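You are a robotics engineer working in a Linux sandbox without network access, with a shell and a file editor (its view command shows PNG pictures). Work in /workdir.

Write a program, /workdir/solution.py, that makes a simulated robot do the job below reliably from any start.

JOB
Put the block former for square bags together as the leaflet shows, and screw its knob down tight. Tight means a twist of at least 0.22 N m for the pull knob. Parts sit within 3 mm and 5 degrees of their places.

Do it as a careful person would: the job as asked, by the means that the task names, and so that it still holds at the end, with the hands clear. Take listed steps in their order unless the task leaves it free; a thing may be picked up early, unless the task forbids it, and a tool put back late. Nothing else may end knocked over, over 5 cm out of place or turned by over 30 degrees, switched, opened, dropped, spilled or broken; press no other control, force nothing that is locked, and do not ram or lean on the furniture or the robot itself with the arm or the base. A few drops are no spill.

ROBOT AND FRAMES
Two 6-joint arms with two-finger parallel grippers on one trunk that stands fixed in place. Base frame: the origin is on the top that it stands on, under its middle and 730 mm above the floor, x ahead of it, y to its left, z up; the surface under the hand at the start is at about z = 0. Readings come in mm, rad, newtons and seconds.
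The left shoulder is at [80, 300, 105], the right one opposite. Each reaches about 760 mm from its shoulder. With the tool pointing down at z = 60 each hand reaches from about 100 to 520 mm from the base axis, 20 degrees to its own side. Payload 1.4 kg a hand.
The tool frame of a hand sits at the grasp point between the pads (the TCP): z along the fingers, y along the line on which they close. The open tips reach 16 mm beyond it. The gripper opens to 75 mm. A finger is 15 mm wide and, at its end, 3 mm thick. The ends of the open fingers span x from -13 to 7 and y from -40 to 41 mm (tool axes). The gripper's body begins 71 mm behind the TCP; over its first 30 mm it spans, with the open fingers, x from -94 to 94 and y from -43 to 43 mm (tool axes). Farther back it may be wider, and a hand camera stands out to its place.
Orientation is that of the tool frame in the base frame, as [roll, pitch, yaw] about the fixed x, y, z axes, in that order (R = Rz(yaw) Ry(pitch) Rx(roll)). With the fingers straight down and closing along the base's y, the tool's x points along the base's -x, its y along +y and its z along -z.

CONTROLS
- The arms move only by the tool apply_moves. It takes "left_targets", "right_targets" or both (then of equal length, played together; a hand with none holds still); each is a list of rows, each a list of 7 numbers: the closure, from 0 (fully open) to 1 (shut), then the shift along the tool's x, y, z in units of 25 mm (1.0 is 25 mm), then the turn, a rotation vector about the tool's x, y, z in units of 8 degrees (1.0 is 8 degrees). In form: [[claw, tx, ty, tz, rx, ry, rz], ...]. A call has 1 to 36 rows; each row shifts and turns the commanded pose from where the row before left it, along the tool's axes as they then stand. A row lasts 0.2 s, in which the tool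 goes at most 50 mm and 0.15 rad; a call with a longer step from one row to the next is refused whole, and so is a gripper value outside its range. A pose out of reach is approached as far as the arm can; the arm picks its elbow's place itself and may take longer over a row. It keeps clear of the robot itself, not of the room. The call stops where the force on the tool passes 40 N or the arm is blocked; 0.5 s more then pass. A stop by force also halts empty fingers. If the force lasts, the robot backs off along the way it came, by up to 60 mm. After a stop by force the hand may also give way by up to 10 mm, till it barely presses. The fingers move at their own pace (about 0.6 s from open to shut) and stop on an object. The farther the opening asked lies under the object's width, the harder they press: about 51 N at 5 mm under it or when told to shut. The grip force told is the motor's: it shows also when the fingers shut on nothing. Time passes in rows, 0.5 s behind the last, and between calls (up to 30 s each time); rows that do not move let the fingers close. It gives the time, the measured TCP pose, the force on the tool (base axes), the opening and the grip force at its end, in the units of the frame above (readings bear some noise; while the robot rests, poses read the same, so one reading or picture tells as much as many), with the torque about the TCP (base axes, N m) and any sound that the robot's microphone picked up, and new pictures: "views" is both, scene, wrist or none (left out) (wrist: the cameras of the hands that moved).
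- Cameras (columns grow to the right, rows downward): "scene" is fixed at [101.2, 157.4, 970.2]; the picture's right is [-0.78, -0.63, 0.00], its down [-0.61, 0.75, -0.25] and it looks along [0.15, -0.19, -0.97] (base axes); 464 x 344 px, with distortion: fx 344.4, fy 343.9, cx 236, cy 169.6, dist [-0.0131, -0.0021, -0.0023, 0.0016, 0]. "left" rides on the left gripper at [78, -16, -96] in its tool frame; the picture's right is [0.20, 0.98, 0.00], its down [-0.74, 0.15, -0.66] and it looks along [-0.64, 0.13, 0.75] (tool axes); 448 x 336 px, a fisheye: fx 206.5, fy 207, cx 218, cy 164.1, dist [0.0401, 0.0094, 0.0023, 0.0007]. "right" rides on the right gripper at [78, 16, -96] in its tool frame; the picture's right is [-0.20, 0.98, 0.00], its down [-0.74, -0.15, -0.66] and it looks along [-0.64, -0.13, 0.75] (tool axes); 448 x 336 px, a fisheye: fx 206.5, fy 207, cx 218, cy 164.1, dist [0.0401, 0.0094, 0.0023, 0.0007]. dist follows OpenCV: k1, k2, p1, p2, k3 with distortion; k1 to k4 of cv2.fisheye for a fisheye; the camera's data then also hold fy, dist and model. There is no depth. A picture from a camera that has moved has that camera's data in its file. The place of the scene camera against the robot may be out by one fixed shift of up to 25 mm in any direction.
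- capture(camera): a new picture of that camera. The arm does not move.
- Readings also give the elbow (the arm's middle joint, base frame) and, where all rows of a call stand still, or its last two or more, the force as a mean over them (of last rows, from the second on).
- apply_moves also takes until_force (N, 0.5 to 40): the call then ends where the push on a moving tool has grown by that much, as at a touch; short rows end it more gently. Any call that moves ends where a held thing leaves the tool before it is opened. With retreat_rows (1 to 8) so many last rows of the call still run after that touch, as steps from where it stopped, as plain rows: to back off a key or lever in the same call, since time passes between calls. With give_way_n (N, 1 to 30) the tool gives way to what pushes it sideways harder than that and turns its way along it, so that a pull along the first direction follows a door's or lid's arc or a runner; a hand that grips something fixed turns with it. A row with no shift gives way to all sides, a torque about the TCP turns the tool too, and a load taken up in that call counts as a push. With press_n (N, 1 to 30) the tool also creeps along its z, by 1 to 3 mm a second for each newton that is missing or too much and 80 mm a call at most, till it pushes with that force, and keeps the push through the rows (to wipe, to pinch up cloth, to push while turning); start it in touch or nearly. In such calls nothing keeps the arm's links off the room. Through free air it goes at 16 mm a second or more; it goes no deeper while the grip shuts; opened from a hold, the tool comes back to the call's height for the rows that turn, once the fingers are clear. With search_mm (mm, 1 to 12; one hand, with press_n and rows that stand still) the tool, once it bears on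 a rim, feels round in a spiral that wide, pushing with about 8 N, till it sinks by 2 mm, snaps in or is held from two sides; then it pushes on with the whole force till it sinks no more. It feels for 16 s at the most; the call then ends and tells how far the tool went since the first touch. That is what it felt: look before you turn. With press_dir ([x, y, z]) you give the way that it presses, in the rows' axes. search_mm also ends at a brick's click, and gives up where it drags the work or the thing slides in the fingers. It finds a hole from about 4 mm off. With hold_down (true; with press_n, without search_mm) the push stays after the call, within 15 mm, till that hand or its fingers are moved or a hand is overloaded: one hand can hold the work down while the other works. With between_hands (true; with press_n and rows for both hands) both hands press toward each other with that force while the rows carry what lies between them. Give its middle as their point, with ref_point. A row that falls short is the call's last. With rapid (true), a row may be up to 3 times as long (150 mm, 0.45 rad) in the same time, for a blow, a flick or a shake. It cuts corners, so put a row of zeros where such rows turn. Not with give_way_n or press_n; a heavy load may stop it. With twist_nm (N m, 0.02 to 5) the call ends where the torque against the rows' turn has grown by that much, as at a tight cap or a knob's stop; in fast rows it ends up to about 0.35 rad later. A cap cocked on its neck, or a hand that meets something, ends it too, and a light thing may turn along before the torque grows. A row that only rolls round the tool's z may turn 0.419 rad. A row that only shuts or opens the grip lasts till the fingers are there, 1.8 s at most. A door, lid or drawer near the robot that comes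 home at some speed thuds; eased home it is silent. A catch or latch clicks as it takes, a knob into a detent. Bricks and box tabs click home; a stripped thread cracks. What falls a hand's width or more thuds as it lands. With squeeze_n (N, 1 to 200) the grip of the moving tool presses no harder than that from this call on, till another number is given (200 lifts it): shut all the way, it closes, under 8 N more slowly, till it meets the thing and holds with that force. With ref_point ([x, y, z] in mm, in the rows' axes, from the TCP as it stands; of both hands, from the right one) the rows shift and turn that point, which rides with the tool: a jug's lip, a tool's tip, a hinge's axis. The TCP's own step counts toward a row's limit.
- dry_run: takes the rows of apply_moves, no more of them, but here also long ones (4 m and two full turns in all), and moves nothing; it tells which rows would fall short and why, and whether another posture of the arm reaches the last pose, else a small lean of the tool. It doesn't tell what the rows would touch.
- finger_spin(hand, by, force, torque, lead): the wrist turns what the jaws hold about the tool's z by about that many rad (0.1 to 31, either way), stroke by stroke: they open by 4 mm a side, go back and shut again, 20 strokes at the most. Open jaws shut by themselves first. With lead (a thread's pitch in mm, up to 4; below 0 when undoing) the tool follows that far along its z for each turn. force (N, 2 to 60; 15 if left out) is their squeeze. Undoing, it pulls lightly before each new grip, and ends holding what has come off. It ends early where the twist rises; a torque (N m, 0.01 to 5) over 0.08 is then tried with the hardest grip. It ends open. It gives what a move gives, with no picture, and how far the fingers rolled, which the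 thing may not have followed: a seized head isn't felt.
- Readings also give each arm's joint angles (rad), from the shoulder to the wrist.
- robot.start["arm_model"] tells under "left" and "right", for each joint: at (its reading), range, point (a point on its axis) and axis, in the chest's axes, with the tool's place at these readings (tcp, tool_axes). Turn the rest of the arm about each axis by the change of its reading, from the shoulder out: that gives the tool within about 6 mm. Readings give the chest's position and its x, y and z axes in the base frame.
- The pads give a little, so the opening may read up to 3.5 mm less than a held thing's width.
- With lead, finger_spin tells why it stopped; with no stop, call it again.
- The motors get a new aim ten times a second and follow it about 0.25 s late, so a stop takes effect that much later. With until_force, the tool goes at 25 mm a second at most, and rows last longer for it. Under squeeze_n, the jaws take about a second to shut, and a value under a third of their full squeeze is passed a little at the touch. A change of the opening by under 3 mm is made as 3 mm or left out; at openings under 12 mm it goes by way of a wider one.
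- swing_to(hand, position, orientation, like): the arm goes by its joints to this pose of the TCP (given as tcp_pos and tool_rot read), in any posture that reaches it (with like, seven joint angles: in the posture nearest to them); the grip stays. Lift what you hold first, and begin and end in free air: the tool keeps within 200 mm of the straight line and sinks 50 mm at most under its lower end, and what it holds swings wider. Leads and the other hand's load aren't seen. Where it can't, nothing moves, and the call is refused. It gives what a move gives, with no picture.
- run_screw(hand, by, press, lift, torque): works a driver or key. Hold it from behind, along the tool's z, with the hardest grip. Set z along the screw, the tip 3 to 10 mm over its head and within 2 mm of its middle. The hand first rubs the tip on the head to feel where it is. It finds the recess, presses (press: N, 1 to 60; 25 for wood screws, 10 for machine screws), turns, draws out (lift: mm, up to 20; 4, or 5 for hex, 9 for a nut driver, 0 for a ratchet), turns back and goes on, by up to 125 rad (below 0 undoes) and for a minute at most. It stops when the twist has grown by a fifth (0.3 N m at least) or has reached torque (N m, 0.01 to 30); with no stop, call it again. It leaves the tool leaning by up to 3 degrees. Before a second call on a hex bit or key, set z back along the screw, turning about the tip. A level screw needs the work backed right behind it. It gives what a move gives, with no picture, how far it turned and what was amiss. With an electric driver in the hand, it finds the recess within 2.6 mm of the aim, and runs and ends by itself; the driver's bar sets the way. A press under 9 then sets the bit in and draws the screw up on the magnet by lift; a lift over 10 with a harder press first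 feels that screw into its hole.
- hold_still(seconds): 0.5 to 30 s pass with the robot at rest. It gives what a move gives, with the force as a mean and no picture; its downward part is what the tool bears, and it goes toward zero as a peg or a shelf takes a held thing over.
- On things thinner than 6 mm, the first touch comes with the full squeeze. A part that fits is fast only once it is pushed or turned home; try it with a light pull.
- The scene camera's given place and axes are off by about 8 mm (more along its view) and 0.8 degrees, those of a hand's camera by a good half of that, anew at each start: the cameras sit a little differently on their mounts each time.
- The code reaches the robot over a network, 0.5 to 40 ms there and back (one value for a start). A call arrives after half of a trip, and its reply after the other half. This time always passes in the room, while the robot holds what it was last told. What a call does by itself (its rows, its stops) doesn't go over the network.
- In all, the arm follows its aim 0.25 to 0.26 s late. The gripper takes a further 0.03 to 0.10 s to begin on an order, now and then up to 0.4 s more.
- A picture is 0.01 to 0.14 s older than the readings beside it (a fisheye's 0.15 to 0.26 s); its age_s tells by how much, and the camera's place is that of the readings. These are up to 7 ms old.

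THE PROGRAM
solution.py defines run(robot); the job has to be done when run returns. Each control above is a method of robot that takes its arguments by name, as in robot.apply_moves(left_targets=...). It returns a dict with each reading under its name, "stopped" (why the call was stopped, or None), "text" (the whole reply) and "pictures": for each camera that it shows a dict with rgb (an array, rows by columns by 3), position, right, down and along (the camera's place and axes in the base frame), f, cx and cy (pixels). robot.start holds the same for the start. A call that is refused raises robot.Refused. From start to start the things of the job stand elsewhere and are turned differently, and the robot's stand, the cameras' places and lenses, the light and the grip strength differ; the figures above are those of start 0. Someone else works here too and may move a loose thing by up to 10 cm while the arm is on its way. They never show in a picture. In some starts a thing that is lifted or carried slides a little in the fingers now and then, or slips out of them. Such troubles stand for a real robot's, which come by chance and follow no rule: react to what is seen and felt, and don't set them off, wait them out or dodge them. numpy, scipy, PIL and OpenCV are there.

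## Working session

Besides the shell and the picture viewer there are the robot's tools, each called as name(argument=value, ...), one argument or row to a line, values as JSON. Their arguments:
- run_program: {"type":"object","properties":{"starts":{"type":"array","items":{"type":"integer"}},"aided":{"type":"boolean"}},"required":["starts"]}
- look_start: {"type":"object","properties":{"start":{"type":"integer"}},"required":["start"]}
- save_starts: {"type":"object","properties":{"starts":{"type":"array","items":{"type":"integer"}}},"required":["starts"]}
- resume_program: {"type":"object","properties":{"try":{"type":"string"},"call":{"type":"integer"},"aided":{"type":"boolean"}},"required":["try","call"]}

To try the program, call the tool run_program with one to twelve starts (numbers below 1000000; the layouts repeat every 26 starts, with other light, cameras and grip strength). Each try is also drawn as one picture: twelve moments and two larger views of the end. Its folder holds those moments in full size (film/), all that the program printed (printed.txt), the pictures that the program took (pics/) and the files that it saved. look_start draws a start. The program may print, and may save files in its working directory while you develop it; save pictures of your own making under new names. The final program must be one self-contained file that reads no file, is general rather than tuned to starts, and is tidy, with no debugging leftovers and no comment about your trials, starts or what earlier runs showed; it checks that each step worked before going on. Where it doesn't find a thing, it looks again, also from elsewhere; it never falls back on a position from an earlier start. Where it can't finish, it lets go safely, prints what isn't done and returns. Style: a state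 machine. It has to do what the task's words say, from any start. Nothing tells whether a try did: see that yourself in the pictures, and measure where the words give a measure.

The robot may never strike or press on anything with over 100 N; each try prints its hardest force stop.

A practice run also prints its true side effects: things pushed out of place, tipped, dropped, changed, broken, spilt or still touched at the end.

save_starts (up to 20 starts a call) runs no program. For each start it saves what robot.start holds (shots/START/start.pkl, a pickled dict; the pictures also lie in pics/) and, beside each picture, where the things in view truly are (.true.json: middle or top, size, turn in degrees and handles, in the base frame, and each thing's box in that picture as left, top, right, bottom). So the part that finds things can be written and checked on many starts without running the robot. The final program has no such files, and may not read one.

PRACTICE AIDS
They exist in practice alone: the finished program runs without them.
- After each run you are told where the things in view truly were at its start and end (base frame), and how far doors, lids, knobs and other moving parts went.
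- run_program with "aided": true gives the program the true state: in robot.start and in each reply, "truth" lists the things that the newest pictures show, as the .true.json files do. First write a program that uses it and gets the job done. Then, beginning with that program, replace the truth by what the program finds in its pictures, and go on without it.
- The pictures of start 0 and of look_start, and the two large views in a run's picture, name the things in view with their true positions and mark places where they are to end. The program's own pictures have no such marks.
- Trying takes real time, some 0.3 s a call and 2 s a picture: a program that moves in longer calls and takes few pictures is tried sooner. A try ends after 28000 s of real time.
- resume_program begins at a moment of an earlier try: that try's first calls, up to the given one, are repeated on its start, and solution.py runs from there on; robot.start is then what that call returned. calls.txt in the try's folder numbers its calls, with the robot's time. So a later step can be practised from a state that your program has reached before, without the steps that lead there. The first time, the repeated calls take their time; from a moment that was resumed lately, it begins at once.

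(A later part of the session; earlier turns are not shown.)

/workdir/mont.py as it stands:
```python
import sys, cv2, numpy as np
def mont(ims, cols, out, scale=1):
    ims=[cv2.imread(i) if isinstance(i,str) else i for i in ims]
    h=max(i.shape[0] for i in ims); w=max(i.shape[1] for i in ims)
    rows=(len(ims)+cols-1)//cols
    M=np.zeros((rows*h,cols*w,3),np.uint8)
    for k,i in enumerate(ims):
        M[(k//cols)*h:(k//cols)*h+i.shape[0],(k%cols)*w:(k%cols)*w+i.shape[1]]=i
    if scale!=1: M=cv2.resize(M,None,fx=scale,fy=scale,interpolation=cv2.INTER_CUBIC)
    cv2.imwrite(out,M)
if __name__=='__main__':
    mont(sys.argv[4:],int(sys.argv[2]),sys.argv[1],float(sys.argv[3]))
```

View /workdir/tmp/m0.png

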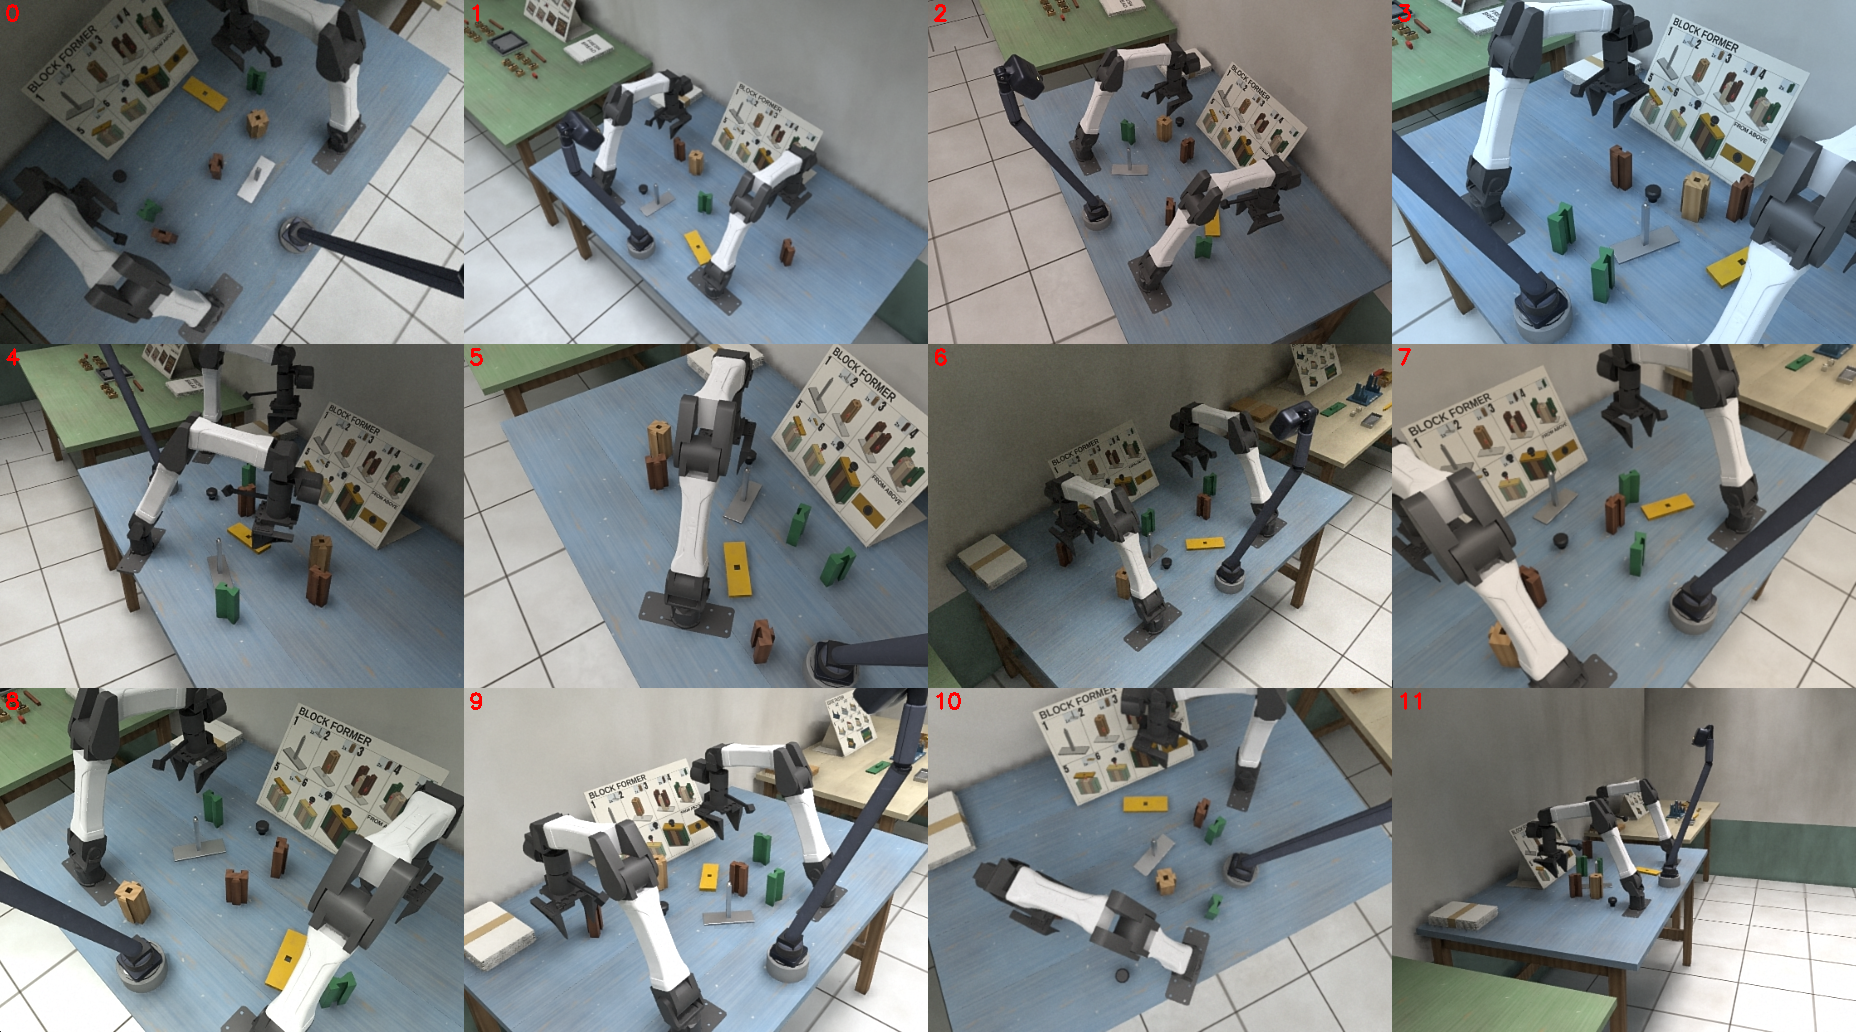

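View /workdir/tmp/s0.png

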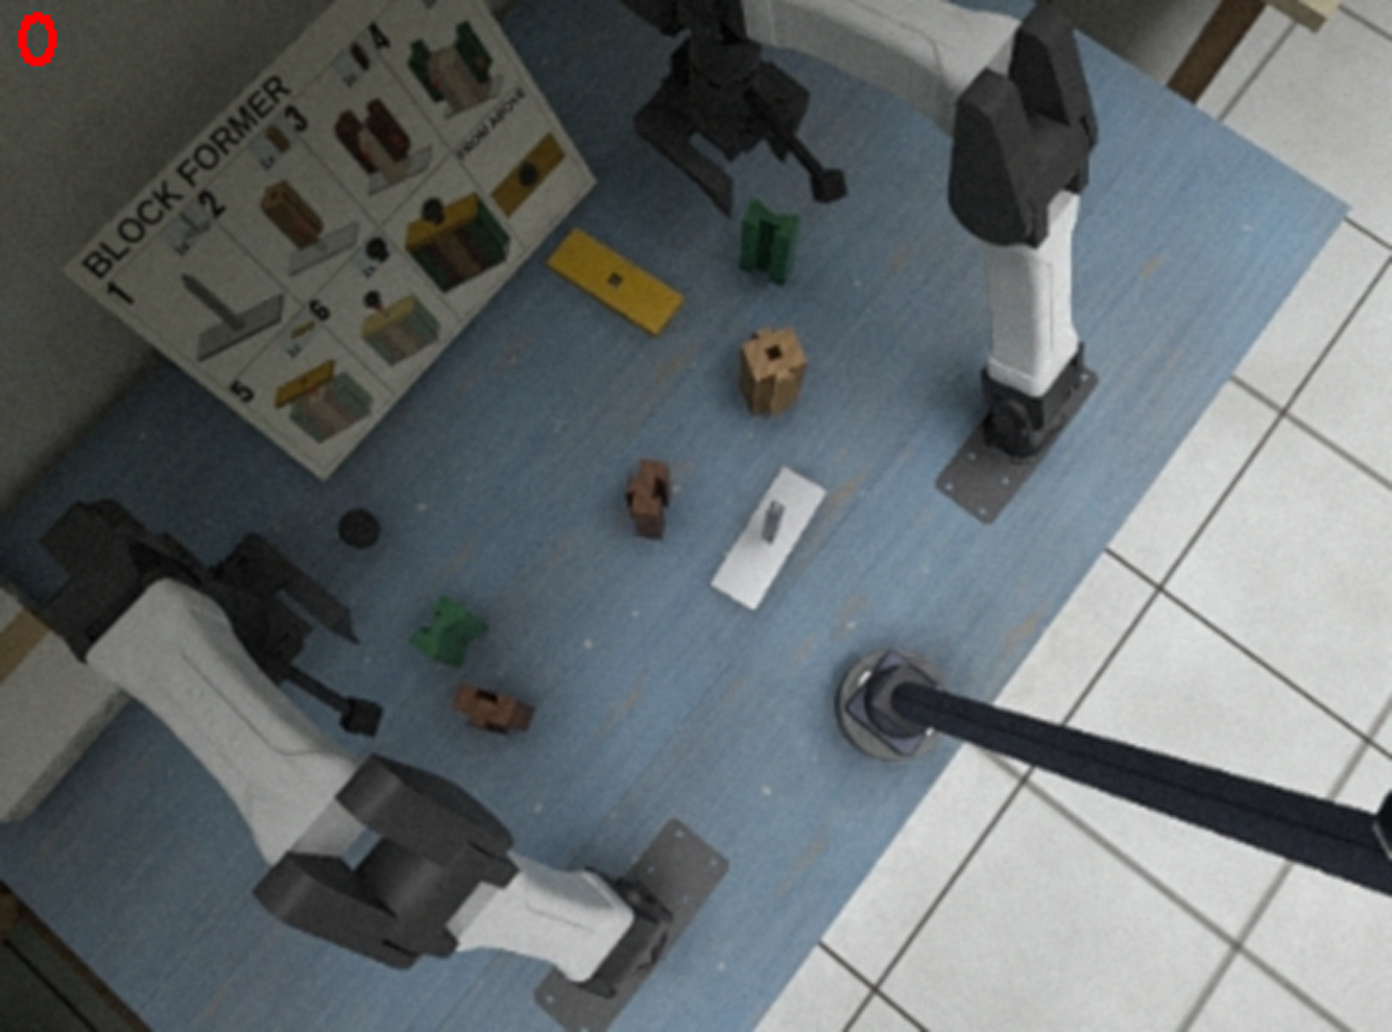

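View /workdir/tmp/m1.png

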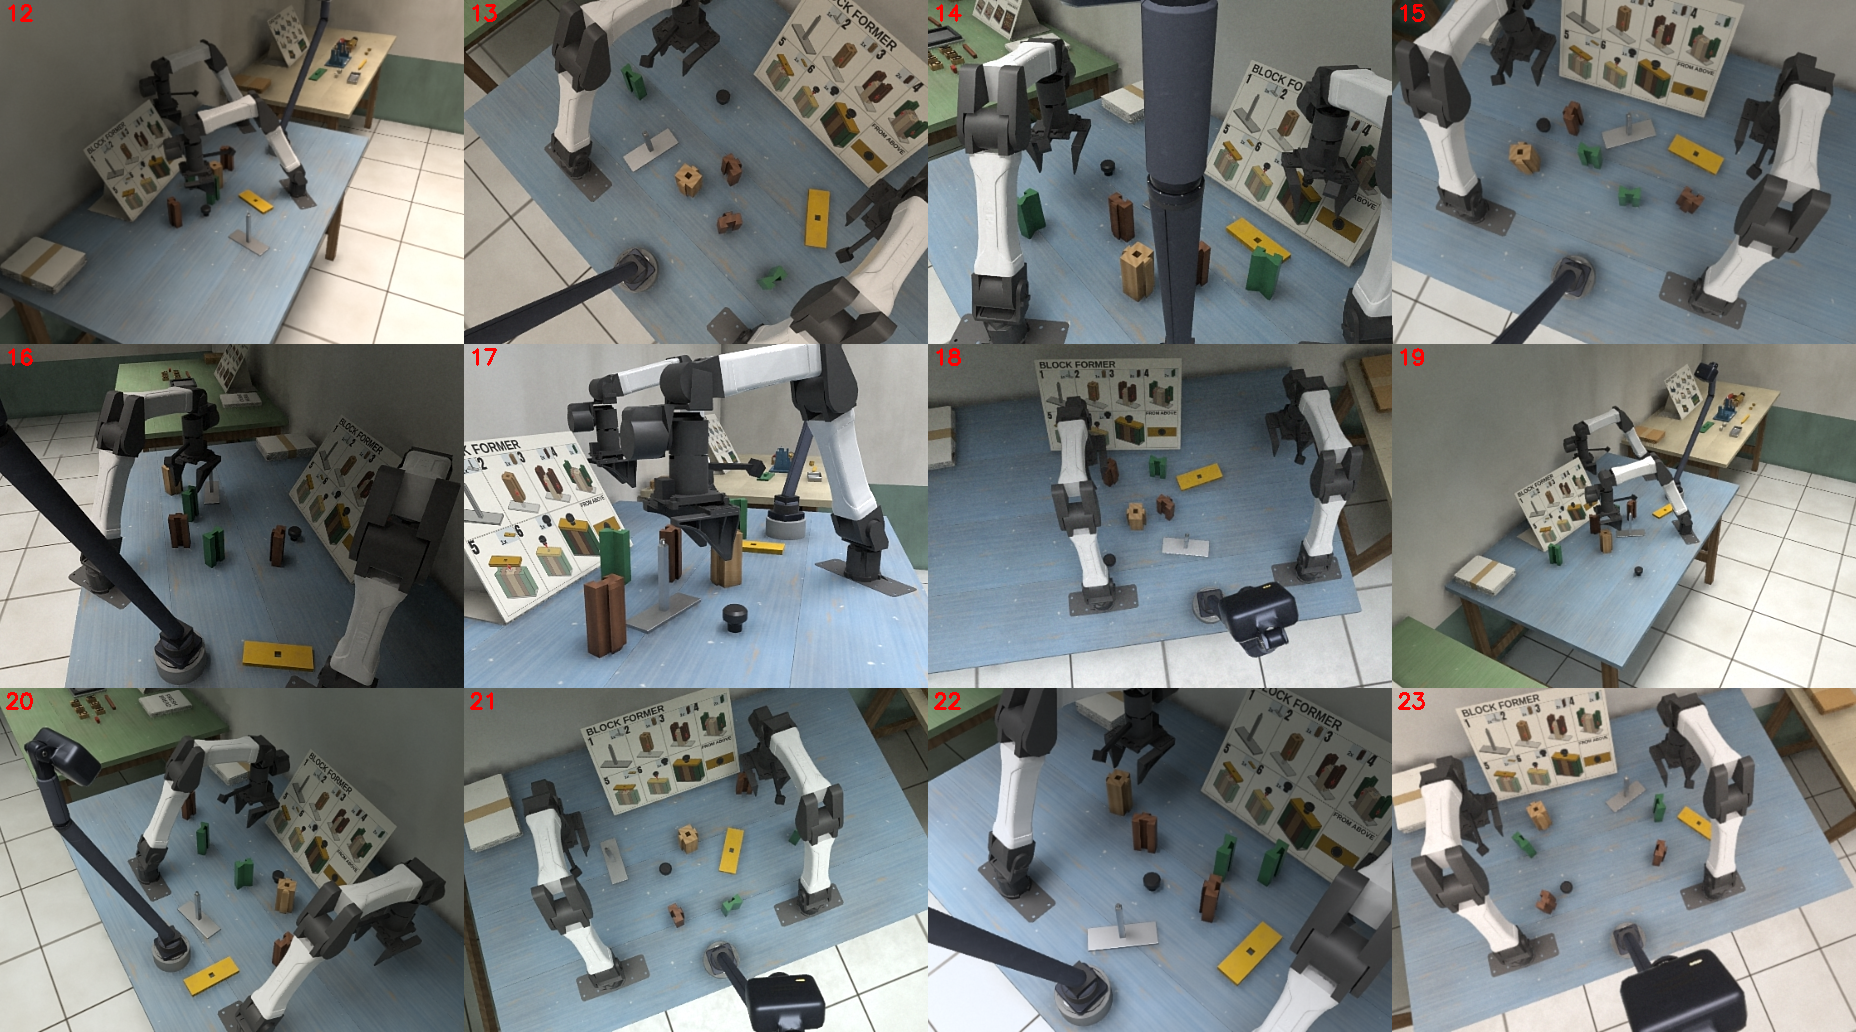

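```bash
cd /workdir; python3 - <<'E'
import pickle,cv2,json,numpy as np
from mont import mont
ims=[]
for s in range(26):
    T=json.load(open(f'shots/{s}/pics/000_scene.true.json'))['things']
    im=np.full((330,420,3),255,np.uint8)
    def P(x,y): return (int(210-y*0.3),int(270-x*0.3))
    col={'former sole':(128,128,128),'core block':(80,170,220),'filler block':(30,50,140),'gusset block':(0,150,0),'cover plate':(0,210,255),'pull knob':(0,0,0)}
    for t in T:
        a=np.radians(t['yaw']);R=np.array([[np.cos(a),-np.sin(a)],[np.sin(a),np.cos(a)]])
        pts=[P(*(np.array(t['centre'][:2])+R@np.array([i*t['size'][0]/2,j*t['size'][1]/2]))) for i,j in[(1,1),(1,-1),(-1,-1),(-1,1)]]
        cv2.fillPoly(im,[np.array(pts)],col.get(t['name'],(230,200,230)))
    for y in(300,-300):
        cv2.circle(im,P(60,y),12,(255,0,0),1);cv2.circle(im,P(60,y),int(500*.3),(255,200,200),1)
    cv2.circle(im,P(0,0),12,(255,0,0),1)
    cv2.putText(im,str(s),(5,20),0,0.7,(0,0,255),2)
    ims.append(im)
    print(s,[ (t['name'][:4],t['centre'][:2],t['yaw']) for t in T if t['name'] in col], set((t['name'],tuple(t['size'])) for t in T if t['name'] in col)==set([('former sole',(139,50,125)),('core block',(54,50,100)),('filler block',(32,50,100)),('gusset block',(26,50,100)),('cover plate',(139,50,12)),('pull knob',(38,38,35))]), [t['name'] for t in T if t['name'] not in col])
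mont(ims,5,'tmp/lay.png')
E
```

```text
0 [('form', [186.0, -58.0], -83.0), ('core', [280.0, -177.0], 150.0), ('fill', [274.0, 230.0], 112.0), ('guss', [350.0, 202.0], -175.0), ('fill', [291.0, -5.0], 29.0), ('guss', [366.0, -283.0], -76.0), ('cove', [475.0, -171.0], -176.0), ('pull', [493.0, 184.0], 100.0)] True ['banded white bag stack', 'leaflet']
1 [('form', [173.0, 105.0], 174.0), ('core', [401.0, 120.0], 24.0), ('fill', [403.0, 223.0], 172.0), ('guss', [279.0, -47.0], 28.0), ('fill', [319.0, -398.0], 147.0), ('guss', [477.0, -175.0], -38.0), ('cove', [140.0, -147.0], 70.0), ('pull', [174.0, 189.0], 37.0)] True ['banded white bag stack', 'leaflet']
2 [('form', [191.0, 156.0], -27.0), ('core', [384.0, 253.0], 25.0), ('fill', [411.0, 116.0], 104.0), ('guss', [247.0, 298.0], -151.0), ('fill', [228.0, -114.0], -30.0), ('guss', [260.0, -285.0], -116.0), ('cove', [359.0, -178.0], 63.0), ('pull', [473.0, 289.0], 164.0)] True ['leaflet', 'banded white bag stack']
3 [('form', [254.0, 3.0], -18.0), ('core', [398.0, -4.0], -68.0), ('fill', [342.0, 177.0], -178.0), ('guss', [132.0, 117.0], 110.0), ('fill', [465.0, -77.0], -86.0), ('guss', [118.0, -27.0], 120.0), ('cove', [357.0, -166.0], 167.0), ('pull', [363.0, 88.0], 10.0)] True ['leaflet', 'banded white bag stack']
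4 [('form', [307.0, -340.0], -62.0), ('core', [557.0, -250.0], 105.0), ('fill', [308.0, -59.0], -49.0), ('guss', [279.0, 73.0], -15.0), ('fill', [568.0, -370.0], -119.0), ('guss', [371.0, -480.0], -103.0), ('cove', [344.0, -180.0], -34.0), ('pull', [175.0, -6.0], -175.0)] True ['banded white bag stack', 'leaflet']
5 [('form', [394.0, 232.0], 166.0), ('core', [512.0, 483.0], -18.0), ('fill', [397.0, 457.0], -154.0), ('guss', [309.0, 93.0], -106.0), ('fill', [13.0, 136.0], -71.0), ('guss', [215.0, 1.0], 39.0), ('cove', [190.0, 214.0], 16.0), ('pull', [535.0, 240.0], -104.0)] True ['leaflet']
6 [('form', [276.0, 100.0], -83.0), ('core', [219.0, 271.0], 22.0), ('fill', [478.0, 319.0], -157.0), ('guss', [380.0, 10.0], 9.0), ('fill', [291.0, -207.0], -86.0), ('guss', [361.0, -324.0], -7.0), ('cove', [180.0, -85.0], -131.0), ('pull', [204.0, 92.0], -8.0)] True ['banded white bag stack', 'leaflet']
7 [('form', [468.0, -24.0], -80.0), ('core', [208.0, 310.0], 36.0), ('fill', [278.0, 200.0], -82.0), ('guss', [331.0, -170.0], 162.0), ('fill', [297.0, -75.0], 6.0), ('guss', [167.0, -16.0], 28.0), ('cove', [236.0, -224.0], 64.0), ('pull', [350.0, 60.0], 111.0)] True ['banded white bag stack', 'leaflet']
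8 [('form', [311.0, 169.0], 148.0), ('core', [74.0, 123.0], -160.0), ('fill', [405.0, -31.0], -62.0), ('guss', [414.0, 219.0], -179.0), ('fill', [266.0, -17.0], -141.0), ('guss', [224.0, -322.0], 55.0), ('cove', [228.0, -205.0], 19.0), ('pull', [478.0, 91.0], 22.0)] True ['banded white bag stack', 'leaflet']
9 [('form', [225.0, -62.0], -135.0), ('core', [484.0, -51.0], 151.0), ('fill', [467.0, 209.0], 36.0), ('guss', [170.0, -210.0], 179.0), ('fill', [276.0, -182.0], -83.0), ('guss', [321.0, -369.0], 93.0), ('cove', [391.0, -184.0], -55.0), ('pull', [381.0, 38.0], 141.0)] True ['leaflet', 'banded white bag stack']
10 [('form', [253.0, 30.0], 70.0), ('core', [190.0, 113.0], -149.0), ('fill', [456.0, 280.0], 11.0), ('guss', [104.0, -82.0], 155.0), ('fill', [161.0, -125.0], -6.0), ('guss', [45.0, 137.0], 1.0), ('cove', [337.0, -119.0], -160.0), ('pull', [216.0, 384.0], -173.0)] True ['leaflet']
11 [('form', [309.0, 120.0], 24.0), ('core', [259.0, 245.0], -177.0), ('fill', [350.0, 259.0], -50.0), ('guss', [430.0, 12.0], -45.0), ('fill', [523.0, -271.0], -45.0), ('guss', [336.0, 19.0], 10.0), ('cove', [146.0, -135.0], 164.0), ('pull', [160.0, 315.0], 104.0)] True ['leaflet', 'banded white bag stack']
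12 [('form', [332.0, 498.0], 119.0), ('core', [338.0, 153.0], 17.0), ('fill', [538.0, 319.0], 16.0), ('guss', [373.0, 239.0], -52.0), ('fill', [254.0, 48.0], -129.0), ('guss', [428.0, 116.0], -172.0), ('cove', [232.0, 304.0], 110.0), ('pull', [421.0, 307.0], 83.0)] True ['leaflet']
13 [('form', [224.0, 202.0], -9.0), ('core', [229.0, 64.0], 8.0), ('fill', [227.0, -70.0], 60.0), ('guss', [309.0, 352.0], 0.0), ('fill', [324.0, 13.0], -16.0), ('guss', [207.0, -225.0], 83.0), ('cove', [396.0, -210.0], -142.0), ('pull', [454.0, 173.0], 53.0)] True ['leaflet', 'banded white bag stack']
14 [('form', [461.0, 54.0], 147.0), ('core', [180.0, 87.0], -122.0), ('fill', [319.0, 144.0], 142.0), ('guss', [315.0, 341.0], -117.0), ('fill', [201.0, -15.0], 45.0), ('guss', [198.0, -145.0], 153.0), ('cove', [319.0, -147.0], 43.0), ('pull', [531.0, 214.0], 10.0)] True ['leaflet']
15 [('form', [393.0, 11.0], -53.0), ('core', [220.0, 221.0], -160.0), ('fill', [362.0, 155.0], 90.0), ('guss', [283.0, 72.0], 6.0), ('fill', [259.0, -192.0], 166.0), ('guss', [220.0, -56.0], 16.0), ('cove', [399.0, -174.0], 81.0), ('pull', [327.0, 227.0], 77.0)] True ['leaflet', 'banded white bag stack']
16 [('form', [545.0, 316.0], 36.0), ('core', [485.0, 432.0], 74.0), ('fill', [281.0, 232.0], 32.0), ('guss', [398.0, 287.0], 102.0), ('fill', [364.0, -24.0], 107.0), ('guss', [275.0, 112.0], 80.0), ('cove', [111.0, -159.0], -64.0), ('pull', [470.0, -27.0], -45.0)] True ['leaflet']
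17 [('form', [466.0, 254.0], 25.0), ('core', [307.0, 192.0], 180.0), ('fill', [581.0, 317.0], 112.0), ('guss', [485.0, 85.0], 41.0), ('fill', [385.0, 122.0], 135.0), ('guss', [128.0, -38.0], -108.0), ('cove', [142.0, 56.0], -46.0), ('pull', [399.0, 356.0], 113.0)] True ['leaflet']
18 [('form', [185.0, 40.0], -103.0), ('core', [283.0, 173.0], 82.0), ('fill', [436.0, 235.0], -133.0), ('guss', [299.0, 351.0], 158.0), ('fill', [303.0, 82.0], -48.0), ('guss', [437.0, 89.0], -19.0), ('cove', [406.0, -38.0], 102.0), ('pull', [170.0, 268.0], 98.0)] True ['leaflet']
19 [('form', [319.0, 239.0], -12.0), ('core', [461.0, 322.0], 179.0), ('fill', [478.0, 178.0], 82.0), ('guss', [697.0, 346.0], -127.0), ('fill', [280.0, 119.0], -51.0), ('guss', [368.0, 139.0], 131.0), ('cove', [95.0, 115.0], 26.0), ('pull', [369.0, 525.0], 68.0)] True ['leaflet']
20 [('form', [119.0, 73.0], 102.0), ('core', [359.0, -10.0], -132.0), ('fill', [300.0, 505.0], 113.0), ('guss', [265.0, 322.0], 134.0), ('fill', [249.0, -162.0], -79.0), ('guss', [299.0, 124.0], -101.0), ('cove', [62.0, -109.0], 1.0), ('pull', [400.0, 84.0], -43.0)] True ['leaflet', 'banded white bag stack']
21 [('form', [385.0, 196.0], -1.0), ('core', [356.0, -32.0], 96.0), ('fill', [155.0, 72.0], -84.0), ('guss', [128.0, -79.0], -168.0), ('fill', [469.0, -258.0], -20.0), ('guss', [264.0, -350.0], 31.0), ('cove', [292.0, -147.0], -32.0), ('pull', [301.0, 59.0], 155.0)] True ['leaflet', 'banded white bag stack']
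22 [('form', [135.0, 43.0], 140.0), ('core', [376.0, 303.0], -68.0), ('fill', [298.0, -42.0], 118.0), ('guss', [396.0, 0.0], 107.0), ('fill', [332.0, 172.0], 31.0), ('guss', [457.0, -82.0], 92.0), ('cove', [281.0, -164.0], -2.0), ('pull', [262.0, 84.0], -111.0)] True ['leaflet', 'banded white bag stack']
23 [('form', [457.0, -149.0], 110.0), ('core', [449.0, 142.0], -168.0), ('fill', [172.0, 187.0], -126.0), ('guss', [368.0, 210.0], 119.0), ('fill', [212.0, -174.0], -119.0), ('guss', [357.0, -226.0], -102.0), ('cove', [283.0, -343.0], -147.0), ('pull', [207.0, 126.0], -90.0)] True ['leaflet', 'banded white bag stack']
24 [('form', [323.0, -29.0], -76.0), ('core', [469.0, -213.0], -29.0), ('fill', [220.0, 39.0], -96.0), ('guss', [245.0, -137.0], 11.0), ('fill', [368.0, -347.0], -127.0), ('guss', [524.0, -354.0], -59.0), ('cove', [523.0, -481.0], 60.0), ('pull', [377.0, -243.0], 103.0)] True ['banded white bag stack', 'leaflet']
25 [('form', [383.0, -16.0], -166.0), ('core', [655.0, 75.0], -142.0), ('fill', [385.0, 170.0], 33.0), ('guss', [484.0, -149.0], -69.0), ('fill', [260.0, -122.0], 89.0), ('guss', [117.0, -81.0], -176.0), ('cove', [245.0, 86.0], 3.0), ('pull', [455.0, 140.0], 154.0)] True ['leaflet']
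```

View /workdir/tmp/lay.png

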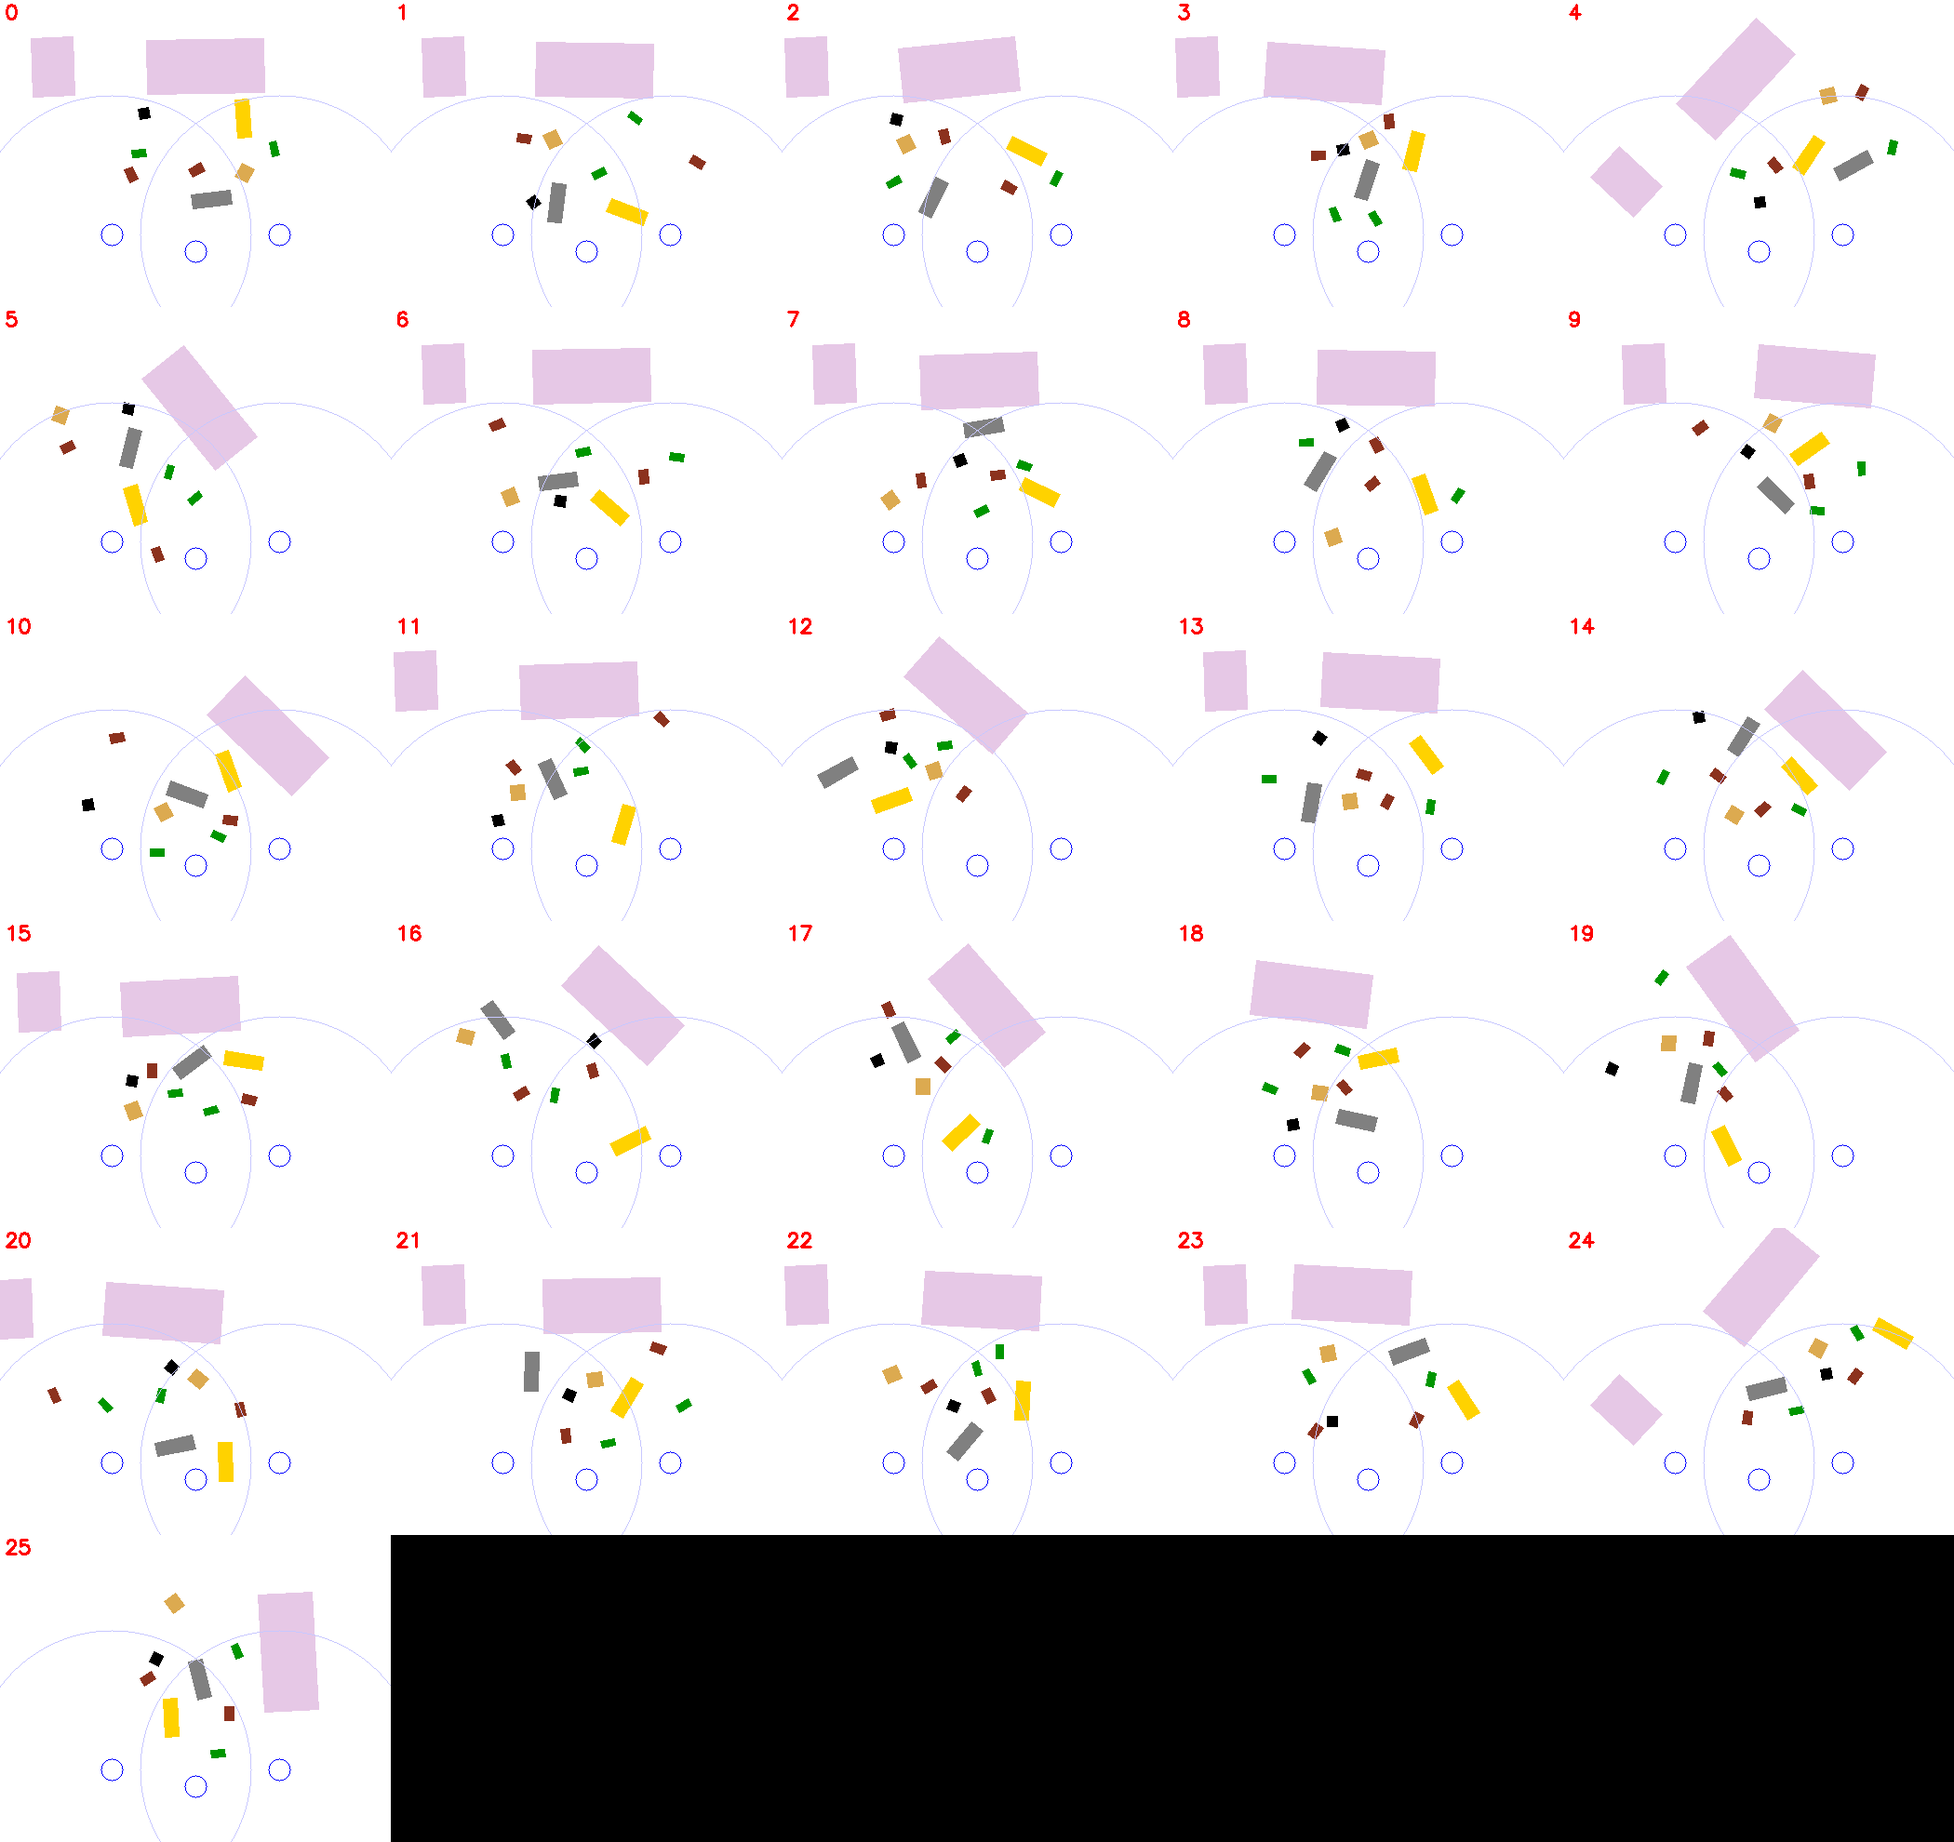

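```bash
cd /workdir; cat > solution.py <<'E'
import numpy as np, pickle, os, sys, time
from scipy.spatial.transform import Rotation as Rot
LOG=[]
def pose(r,h):
    return np.array(r[h+'_tcp_pos'],float), Rot.from_euler('xyz',r[h+'_tool_rot']).as_matrix()
def rows(p0,R0,p1,R1,claw=0,step=40,rstep=0.13):
    rv=Rot.from_matrix(R0.T@R1).as_rotvec()
    n=int(max(1,np.ceil(np.linalg.norm(p1-p0)/step),np.ceil(np.linalg.norm(rv)/rstep)))
    out=[];R=R0
    for i in range(n):
        d=R.T@(p1-p0)/n
        out.append([claw,*(d/25),*(np.degrees(rv/n)/8)])
        R=R@Rot.from_rotvec(rv/n).as_matrix()
    return [[float(x) for x in r] for r in out]
def down(yaw=0,pitch=0):
    return Rot.from_euler('z',yaw,degrees=True).as_matrix()@Rot.from_euler('y',-pitch,degrees=True).as_matrix()@np.diag([-1.,1,-1])
def run(robot):
    print(os.getcwd(),os.listdir('.'),os.path.exists('/workdir/mont.py'),os.cpu_count(),[a for a in dir(robot) if a[0]!='_'])
    r=robot.start
    print(r.get('truth'))
    def go(h,p,R,views='wrist'):
        nonlocal r
        p0,R0=pose(r,h)
        t=time.time()
        r=robot.apply_moves(**{h+'_targets':rows(p0,R0,np.array(p,float),R)},views=views)
        p1,R1=pose(r,h)
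        print(h,p,'err',np.round(p1-p,1),np.round(np.degrees(Rot.from_matrix(R1@R.T).as_rotvec()),1),r[h+'_force'],r['stopped'],r['t'],round(time.time()-t,2))
        LOG.append(r)
    go('left',[397,294,230],down(),'none')
    print(r['text'])
    for i in range(3):
        r=robot.apply_moves(left_targets=[[0,0,0,0,0,0,0]]*2); print(r['left_tcp_pos'],r['left_tool_rot'])
    for i in range(6):
        r=robot.apply_moves(left_targets=[[0,0.04,0,0,0,0,0]]*1); print(r['left_tcp_pos'],r['left_tool_rot'],r['left_force'])
    for i in range(6):
        r=robot.apply_moves(left_targets=[[0,0,0,-0.04,0,0,0]]*1); print(r['left_tcp_pos'],r['left_tool_rot'],r['left_force'])
    go('left',[520,110,220],down(0,25))
    go('left',[520,40,220],down(0,25))
    go('left',[500,90,150],down(0,25))
    go('left',[500,20,150],down(0,25))
    go('left',[400,200,220],down(0,0))
    go('right',[397,-294,230],down(),'none')
    go('right',[520,-110,220],down(0,25))
    go('right',[520,-170,220],down(0,25))
    go('right',[500,-100,150],down(0,25))
    go('right',[500,-170,150],down(0,25))
    d=robot.dry_run(right_targets=[[0,-12,0,0,0,0,0]]); print(d)
    c=robot.capture(camera='right'); print(c.keys(), c['text'])
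    pickle.dump(LOG,open('log.pkl','wb'))
E
```

```text
(no output)
```

run_program(
  starts=[0],
  aided=true,
)

```text
start 0: the program ran to its end; ended at 23 s after 28 calls; force stops 0; side effects: none; picture: runs/004_start0/film.png
truly, at the start (base frame, mm): former sole middle [186.0, -58.0, 63.0], turned -83.0 degrees; core block middle [280.0, -177.0, 50.0], turned 150.0 degrees; filler block middle [274.0, 230.0, 50.0], turned 112.0 degrees; gusset block middle [350.0, 202.0, 50.0], turned -175.0 degrees; filler block middle [291.0, -5.0, 50.0], turned 29.0 degrees; gusset block middle [366.0, -283.0, 50.0], turned -76.0 degrees; cover plate middle [475.0, -171.0, 6.0], turned -176.0 degrees; pull knob middle [493.0, 184.0, 18.0], turned 100.0 degrees; banded white bag stack middle [660.0, 510.0, 19.0], turned 2.0 degrees; leaflet middle [661.0, -37.0, 133.0], turned -89.0 degrees
truly, at the end (base frame, mm): former sole middle [186.0, -58.0, 63.0], turned -83.0 degrees; core block middle [280.0, -177.0, 50.0], turned 150.0 degrees; gusset block middle [350.0, 202.0, 50.0], turned -175.0 degrees; filler block middle [291.0, -5.0, 50.0], turned 29.0 degrees; gusset block middle [366.0, -283.0, 50.0], turned -76.0 degrees; cover plate middle [475.0, -171.0, 6.0], turned -176.0 degrees; pull knob middle [493.0, 184.0, 18.0], turned 100.0 degrees; leaflet middle [661.0, -37.0, 133.0], turned -89.0 degrees
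 14.2 0.77
left [500, 90, 150] err [-0.4  3.6 -0.3] [ 0.4  1.  -0.1] [-8.0, 5.1, -4.3] None 15.8 1.02
left [500, 20, 150] err [ 5.7 29.8  2.5] [-0.9 -1.4 -0.1] [-5.2, 3.3, -1.7] None 16.7 0.75
left [400, 200, 220] err [  83.9 -110.8  -64.9] [  1.3 -19.5   1.5] [6.1, -2.4, 1.4] None 17.6 0.82
right [397, -294, 230] err [  2.2   0.  -82.3] [ 0.6 -0.1 -0.2] [-3.0, -0.2, -2.1] None 18.3 0.35
right [520, -110, 220] err [ -88.  -122.2  -44.7] [ 0.7 17.   1. ] [-8.6, -0.8, -5.6] None 19.4 0.87
right [520, -170, 220] err [-54.3 -38.5 -25.2] [0.7 9.4 0.3] [-7.1, -1.2, -4.2] None 20.3 0.75
right [500, -100, 150] err [ 2.5 -2.2  0.7] [-0.2  0.4  0.5] [-6.5, -2.9, -1.5] None 21.8 0.94
right [500, -170, 150] err [  3.4  -2.6 -13.6] [-1.7  1.3 -3. ] [8.2, 3.2, 4.2] None 22.7 0.82
{'stopped': None, 'text': "right hand would fall short: row 1 (row 1: the arm can't take that pose from this posture; short by 254.0 mm and 0.0 rad; no clear posture reaches the last pose from here)", 'right hand would fall short': "row 1 (row 1: the arm can't take that pose from this posture; short by 254.0 mm and 0.0 rad; no clear posture reaches the last pose from here)", 'truth': [{'name': 'former sole', 'centre': [186.0, -58.0, 63.0], 'size': [139.0, 50.0, 125.0], 'yaw': -83.0, 'tilt': 0, 'foot_top_z': [0.0, 125.0]}, {'name': 'core block', 'centre': [280.0, -177.0, 50.0], 'size': [54.0, 50.0, 100.0], 'yaw': 150.0, 'tilt': 0, 'foot_top_z': [0.0, 100.0]}, {'name': 'filler block', 'centre': [274.0, 230.0, 50.0], 'size': [32.0, 50.0, 100.0], 'yaw': 112.0, 'tilt': 0, 'foot_top_z': [0.0, 100.0]}, {'name': 'gusset block', 'centre': [350.0, 202.0, 50.0], 'size': [26.0, 50.0, 100.0], 'yaw': -175.0, 'tilt': 0, 'foot_top_z': [0.0, 100.0]}, {'name': 'filler block', 'centre': [291.0, -5.0, 50.0], 'size': [32.0, 50.0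, 100.0], 'yaw': 29.0, 'tilt': 0, 'foot_top_z': [0.0, 100.0]}, {'name': 'gusset block', 'centre': [366.0, -283.0, 50.0], 'size': [26.0, 50.0, 100.0], 'yaw': -76.0, 'tilt': 0, 'foot_top_z': [0.0, 100.0]}, {'name': 'cover plate', 'centre': [475.0, -171.0, 6.0], 'size': [139.0, 50.0, 12.0], 'yaw': -176.0, 'tilt': 0, 'foot_top_z': [0.0, 12.0]}, {'name': 'pull knob', 'centre': [493.0, 184.0, 18.0], 'size': [38.0, 38.0, 35.0], 'yaw': 100.0, 'tilt': 0, 'foot_top_z': [0.0, 35.0]}, {'name': 'leaflet', 'centre': [661.0, -37.0, 133.0], 'size': [420.0, 193.0, 265.0], 'yaw': -89.0, 'tilt': 0, 'foot_top_z': [0.0, 265.0]}], 'pictures': {}}
dict_keys(['stopped', 'text', 'taken', 'truth', 'pictures']) taken
```

```bash
cd /workdir; ls -R runs/004_start0 | head -70; cut -c1-300 runs/004_start0/printed.txt | head -70; cat runs/004_start0/calls.txt | cut -c1-200 | head
```

```text
runs/004_start0:
calls.txt
film
film.png
log.pkl
pics
printed.txt
solution.py

runs/004_start0/film:
00_0s.png
01_0s.png
02_5s.png
03_5s.png
04_11s.png
05_11s.png
06_17s.png
07_17s.png
08_22s.png
09_22s.png
10_23s.png
11_23s.png

runs/004_start0/pics:
000_left.json
000_left.png
000_right.json
000_right.png
000_scene.json
000_scene.png
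019_left.json
019_left.png
020_left.json
020_left.png
021_left.json
021_left.png
022_left.json
022_left.png
024_left.json
024_left.png
026_right.json
026_right.png
027_right.json
027_right.png
028_right.json
028_right.png
030_right.json
030_right.png
032_right.json
032_right.png
/workdir/runs/004_start0 ['.link', 'solution.py', 'printed.txt', 'pics'] True 2 ['Refused', 'start']
[{'name': 'former sole', 'centre': [186.0, -58.0, 63.0], 'size': [139.0, 50.0, 125.0], 'yaw': -83.0, 'tilt': 0, 'foot_top_z': [0.0, 125.0]}, {'name': 'core block', 'centre': [280.0, -177.0, 50.0], 'size': [54.0, 50.0, 100.0], 'yaw': 150.0, 'tilt': 0, 'foot_top_z': [0.0, 100.0]}, {'name': 'filler blo
left [397, 294, 230] err [ -0.7   0.4 -78.8] [-0.6 -0.   0.2] [-5.3, -0.2, -3.1] None 0.9 0.36
t: 0.9
left_tcp_pos: [396.3, 294.4, 151.2]
left_tool_rot: [-3.131, 0.0, -3.138]
left_force: [-5.3, -0.2, -3.1]
left_moment: [-0.02, -0.06, -0.01]
left_opening: 75.0
left_gripper_force: 0.1
left_joint angles: [0.01, 0.442, 0.0, 1.18, 1.522, 1.56, 0.012]
left_elbow: [193.0, 298.9, 343.9]
left hand out of reach, approached as far as the arm can: row 2 (row 2: joint 4 at its end (1 is at the shoulder); short by 40.0 mm and 0.0 rad)
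right_tcp_pos: [397.3, -294.6, 123.5]
right_tool_rot: [3.131, -0.018, 3.136]
right_force: [0.6, 0.7, -0.1]
right_moment: [-0.02, 0.02, 0.01]
right_opening: 75.0
right_gripper_force: 0.0
right_joint angles: [0.009, 0.447, 0.0, 1.286, 1.426, 1.56, 0.014]
right_elbow: [194.0, -299.0, 343.0]
left joints allow a turn about the tool's z of: [2.094, -2.094]
chest position: [-0.0, 0.0, 104.7]
chest axes: [[1.0, 0.0, 0.0], [0.0, 1.0, 0.0], [0.0, 0.0, 1.0]]
[394.4, 294.2, 151.6] [-3.131, -0.009, -3.138]
[394.5, 294.2, 151.7] [-3.131, -0.009, -3.138]
[394.5, 294.2, 151.7] [-3.131, -0.009, -3.138]
[394.6, 294.3, 151.7] [-3.131, -0.007, -3.138] [-2.2, -0.3, -2.6]
[394.6, 294.1, 151.8] [-3.131, -0.007, -3.14] [-0.3, 0.7, -0.4]
[394.6, 294.4, 151.8] [-3.131, -0.007, -3.138] [1.6, -0.5, 0.6]
[394.1, 293.9, 151.1] [-3.131, -0.009, -3.14] [6.8, -0.8, 4.0]
[394.0, 293.9, 151.1] [-3.131, -0.01, -3.14] [3.7, 0.0, 2.4]
[393.2, 293.4, 150.5] [-3.131, -0.012, -3.14] [5.7, 0.8, 4.0]
[392.7, 293.5, 150.1] [-3.131, -0.016, -3.14] [4.4, 0.4, 1.9]
[392.6, 294.1, 150.3] [-3.131, -0.016, -3.14] [3.9, 0.4, 1.6]
[392.6, 294.1, 150.3] [-3.131, -0.016, -3.14] [2.5, 1.0, 0.5]
[392.4, 294.1, 150.4] [-3.131, -0.016, -3.14] [2.6, -0.3, -0.5]
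[392.6, 294.2, 150.5] [-3.131, -0.014, -3.14] [7.9, -0.1, 1.8]
[392.6, 294.2, 150.5] [-3.131, -0.014, -3.14] [7.5, -0.3, 1.6]
left [520, 110, 220] err [-92.5 121.9 -38.8] [-1.  16.3 -1.1] [-9.2, 1.4, -6.1] None 13.3 0.98
left [520, 40, 220] err [-78.1 160.7 -34.8] [-0.6 13.3 -0.7] [-7.7, 2.0, -5.5] None 14.2 0.77
left [500, 90, 150] err [-0.4  3.6 -0.3] [ 0.4  1.  -0.1] [-8.0, 5.1, -4.3] None 15.8 1.02
left [500, 20, 150] err [ 5.7 29.8  2.5] [-0.9 -1.4 -0.1] [-5.2, 3.3, -1.7] None 16.7 0.75
left [400, 200, 220] err [  83.9 -110.8  -64.9] [  1.3 -19.5   1.5] [6.1, -2.4, 1.4] None 17.6 0.82
right [397, -294, 230] err [  2.2   0.  -82.3] [ 0.6 -0.1 -0.2] [-3.0, -0.2, -2.1] None 18.3 0.35
right [520, -110, 220] err [ -88.  -122.2  -44.7] [ 0.7 17.   1. ] [-8.6, -0.8, -5.6] None 19.4 0.87
right [520, -170, 220] err [-54.3 -38.5 -25.2] [0.7 9.4 0.3] [-7.1, -1.2, -4.2] None 20.3 0.75
right [500, -100, 150] err [ 2.5 -2.2  0.7] [-0.2  0.4  0.5] [-6.5, -2.9, -1.5] None 21.8 0.94
right [500, -170, 150] err [  3.4  -2.6 -13.6] [-1.7  1.3 -3. ] [8.2, 3.2, 4.2] None 22.7 0.82
{'stopped': None, 'text': "right hand would fall short: row 1 (row 1: the arm can't take that pose from this posture; short by 254.0 mm and 0.0 rad; no clear posture reaches the last pose from here)", 'right hand would fall short': "row 1 (row 1: the arm can't take that pose from this posture; short
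dict_keys(['stopped', 'text', 'taken', 'truth', 'pictures']) taken
1 0.9 s apply_moves
2 1.9 s apply_moves
3 2.8 s apply_moves
4 3.7 s apply_moves
5 4.4 s apply_moves
6 5.1 s apply_moves
7 5.8 s apply_moves
8 6.5 s apply_moves
9 7.2 s apply_moves
10 7.9 s apply_moves
```

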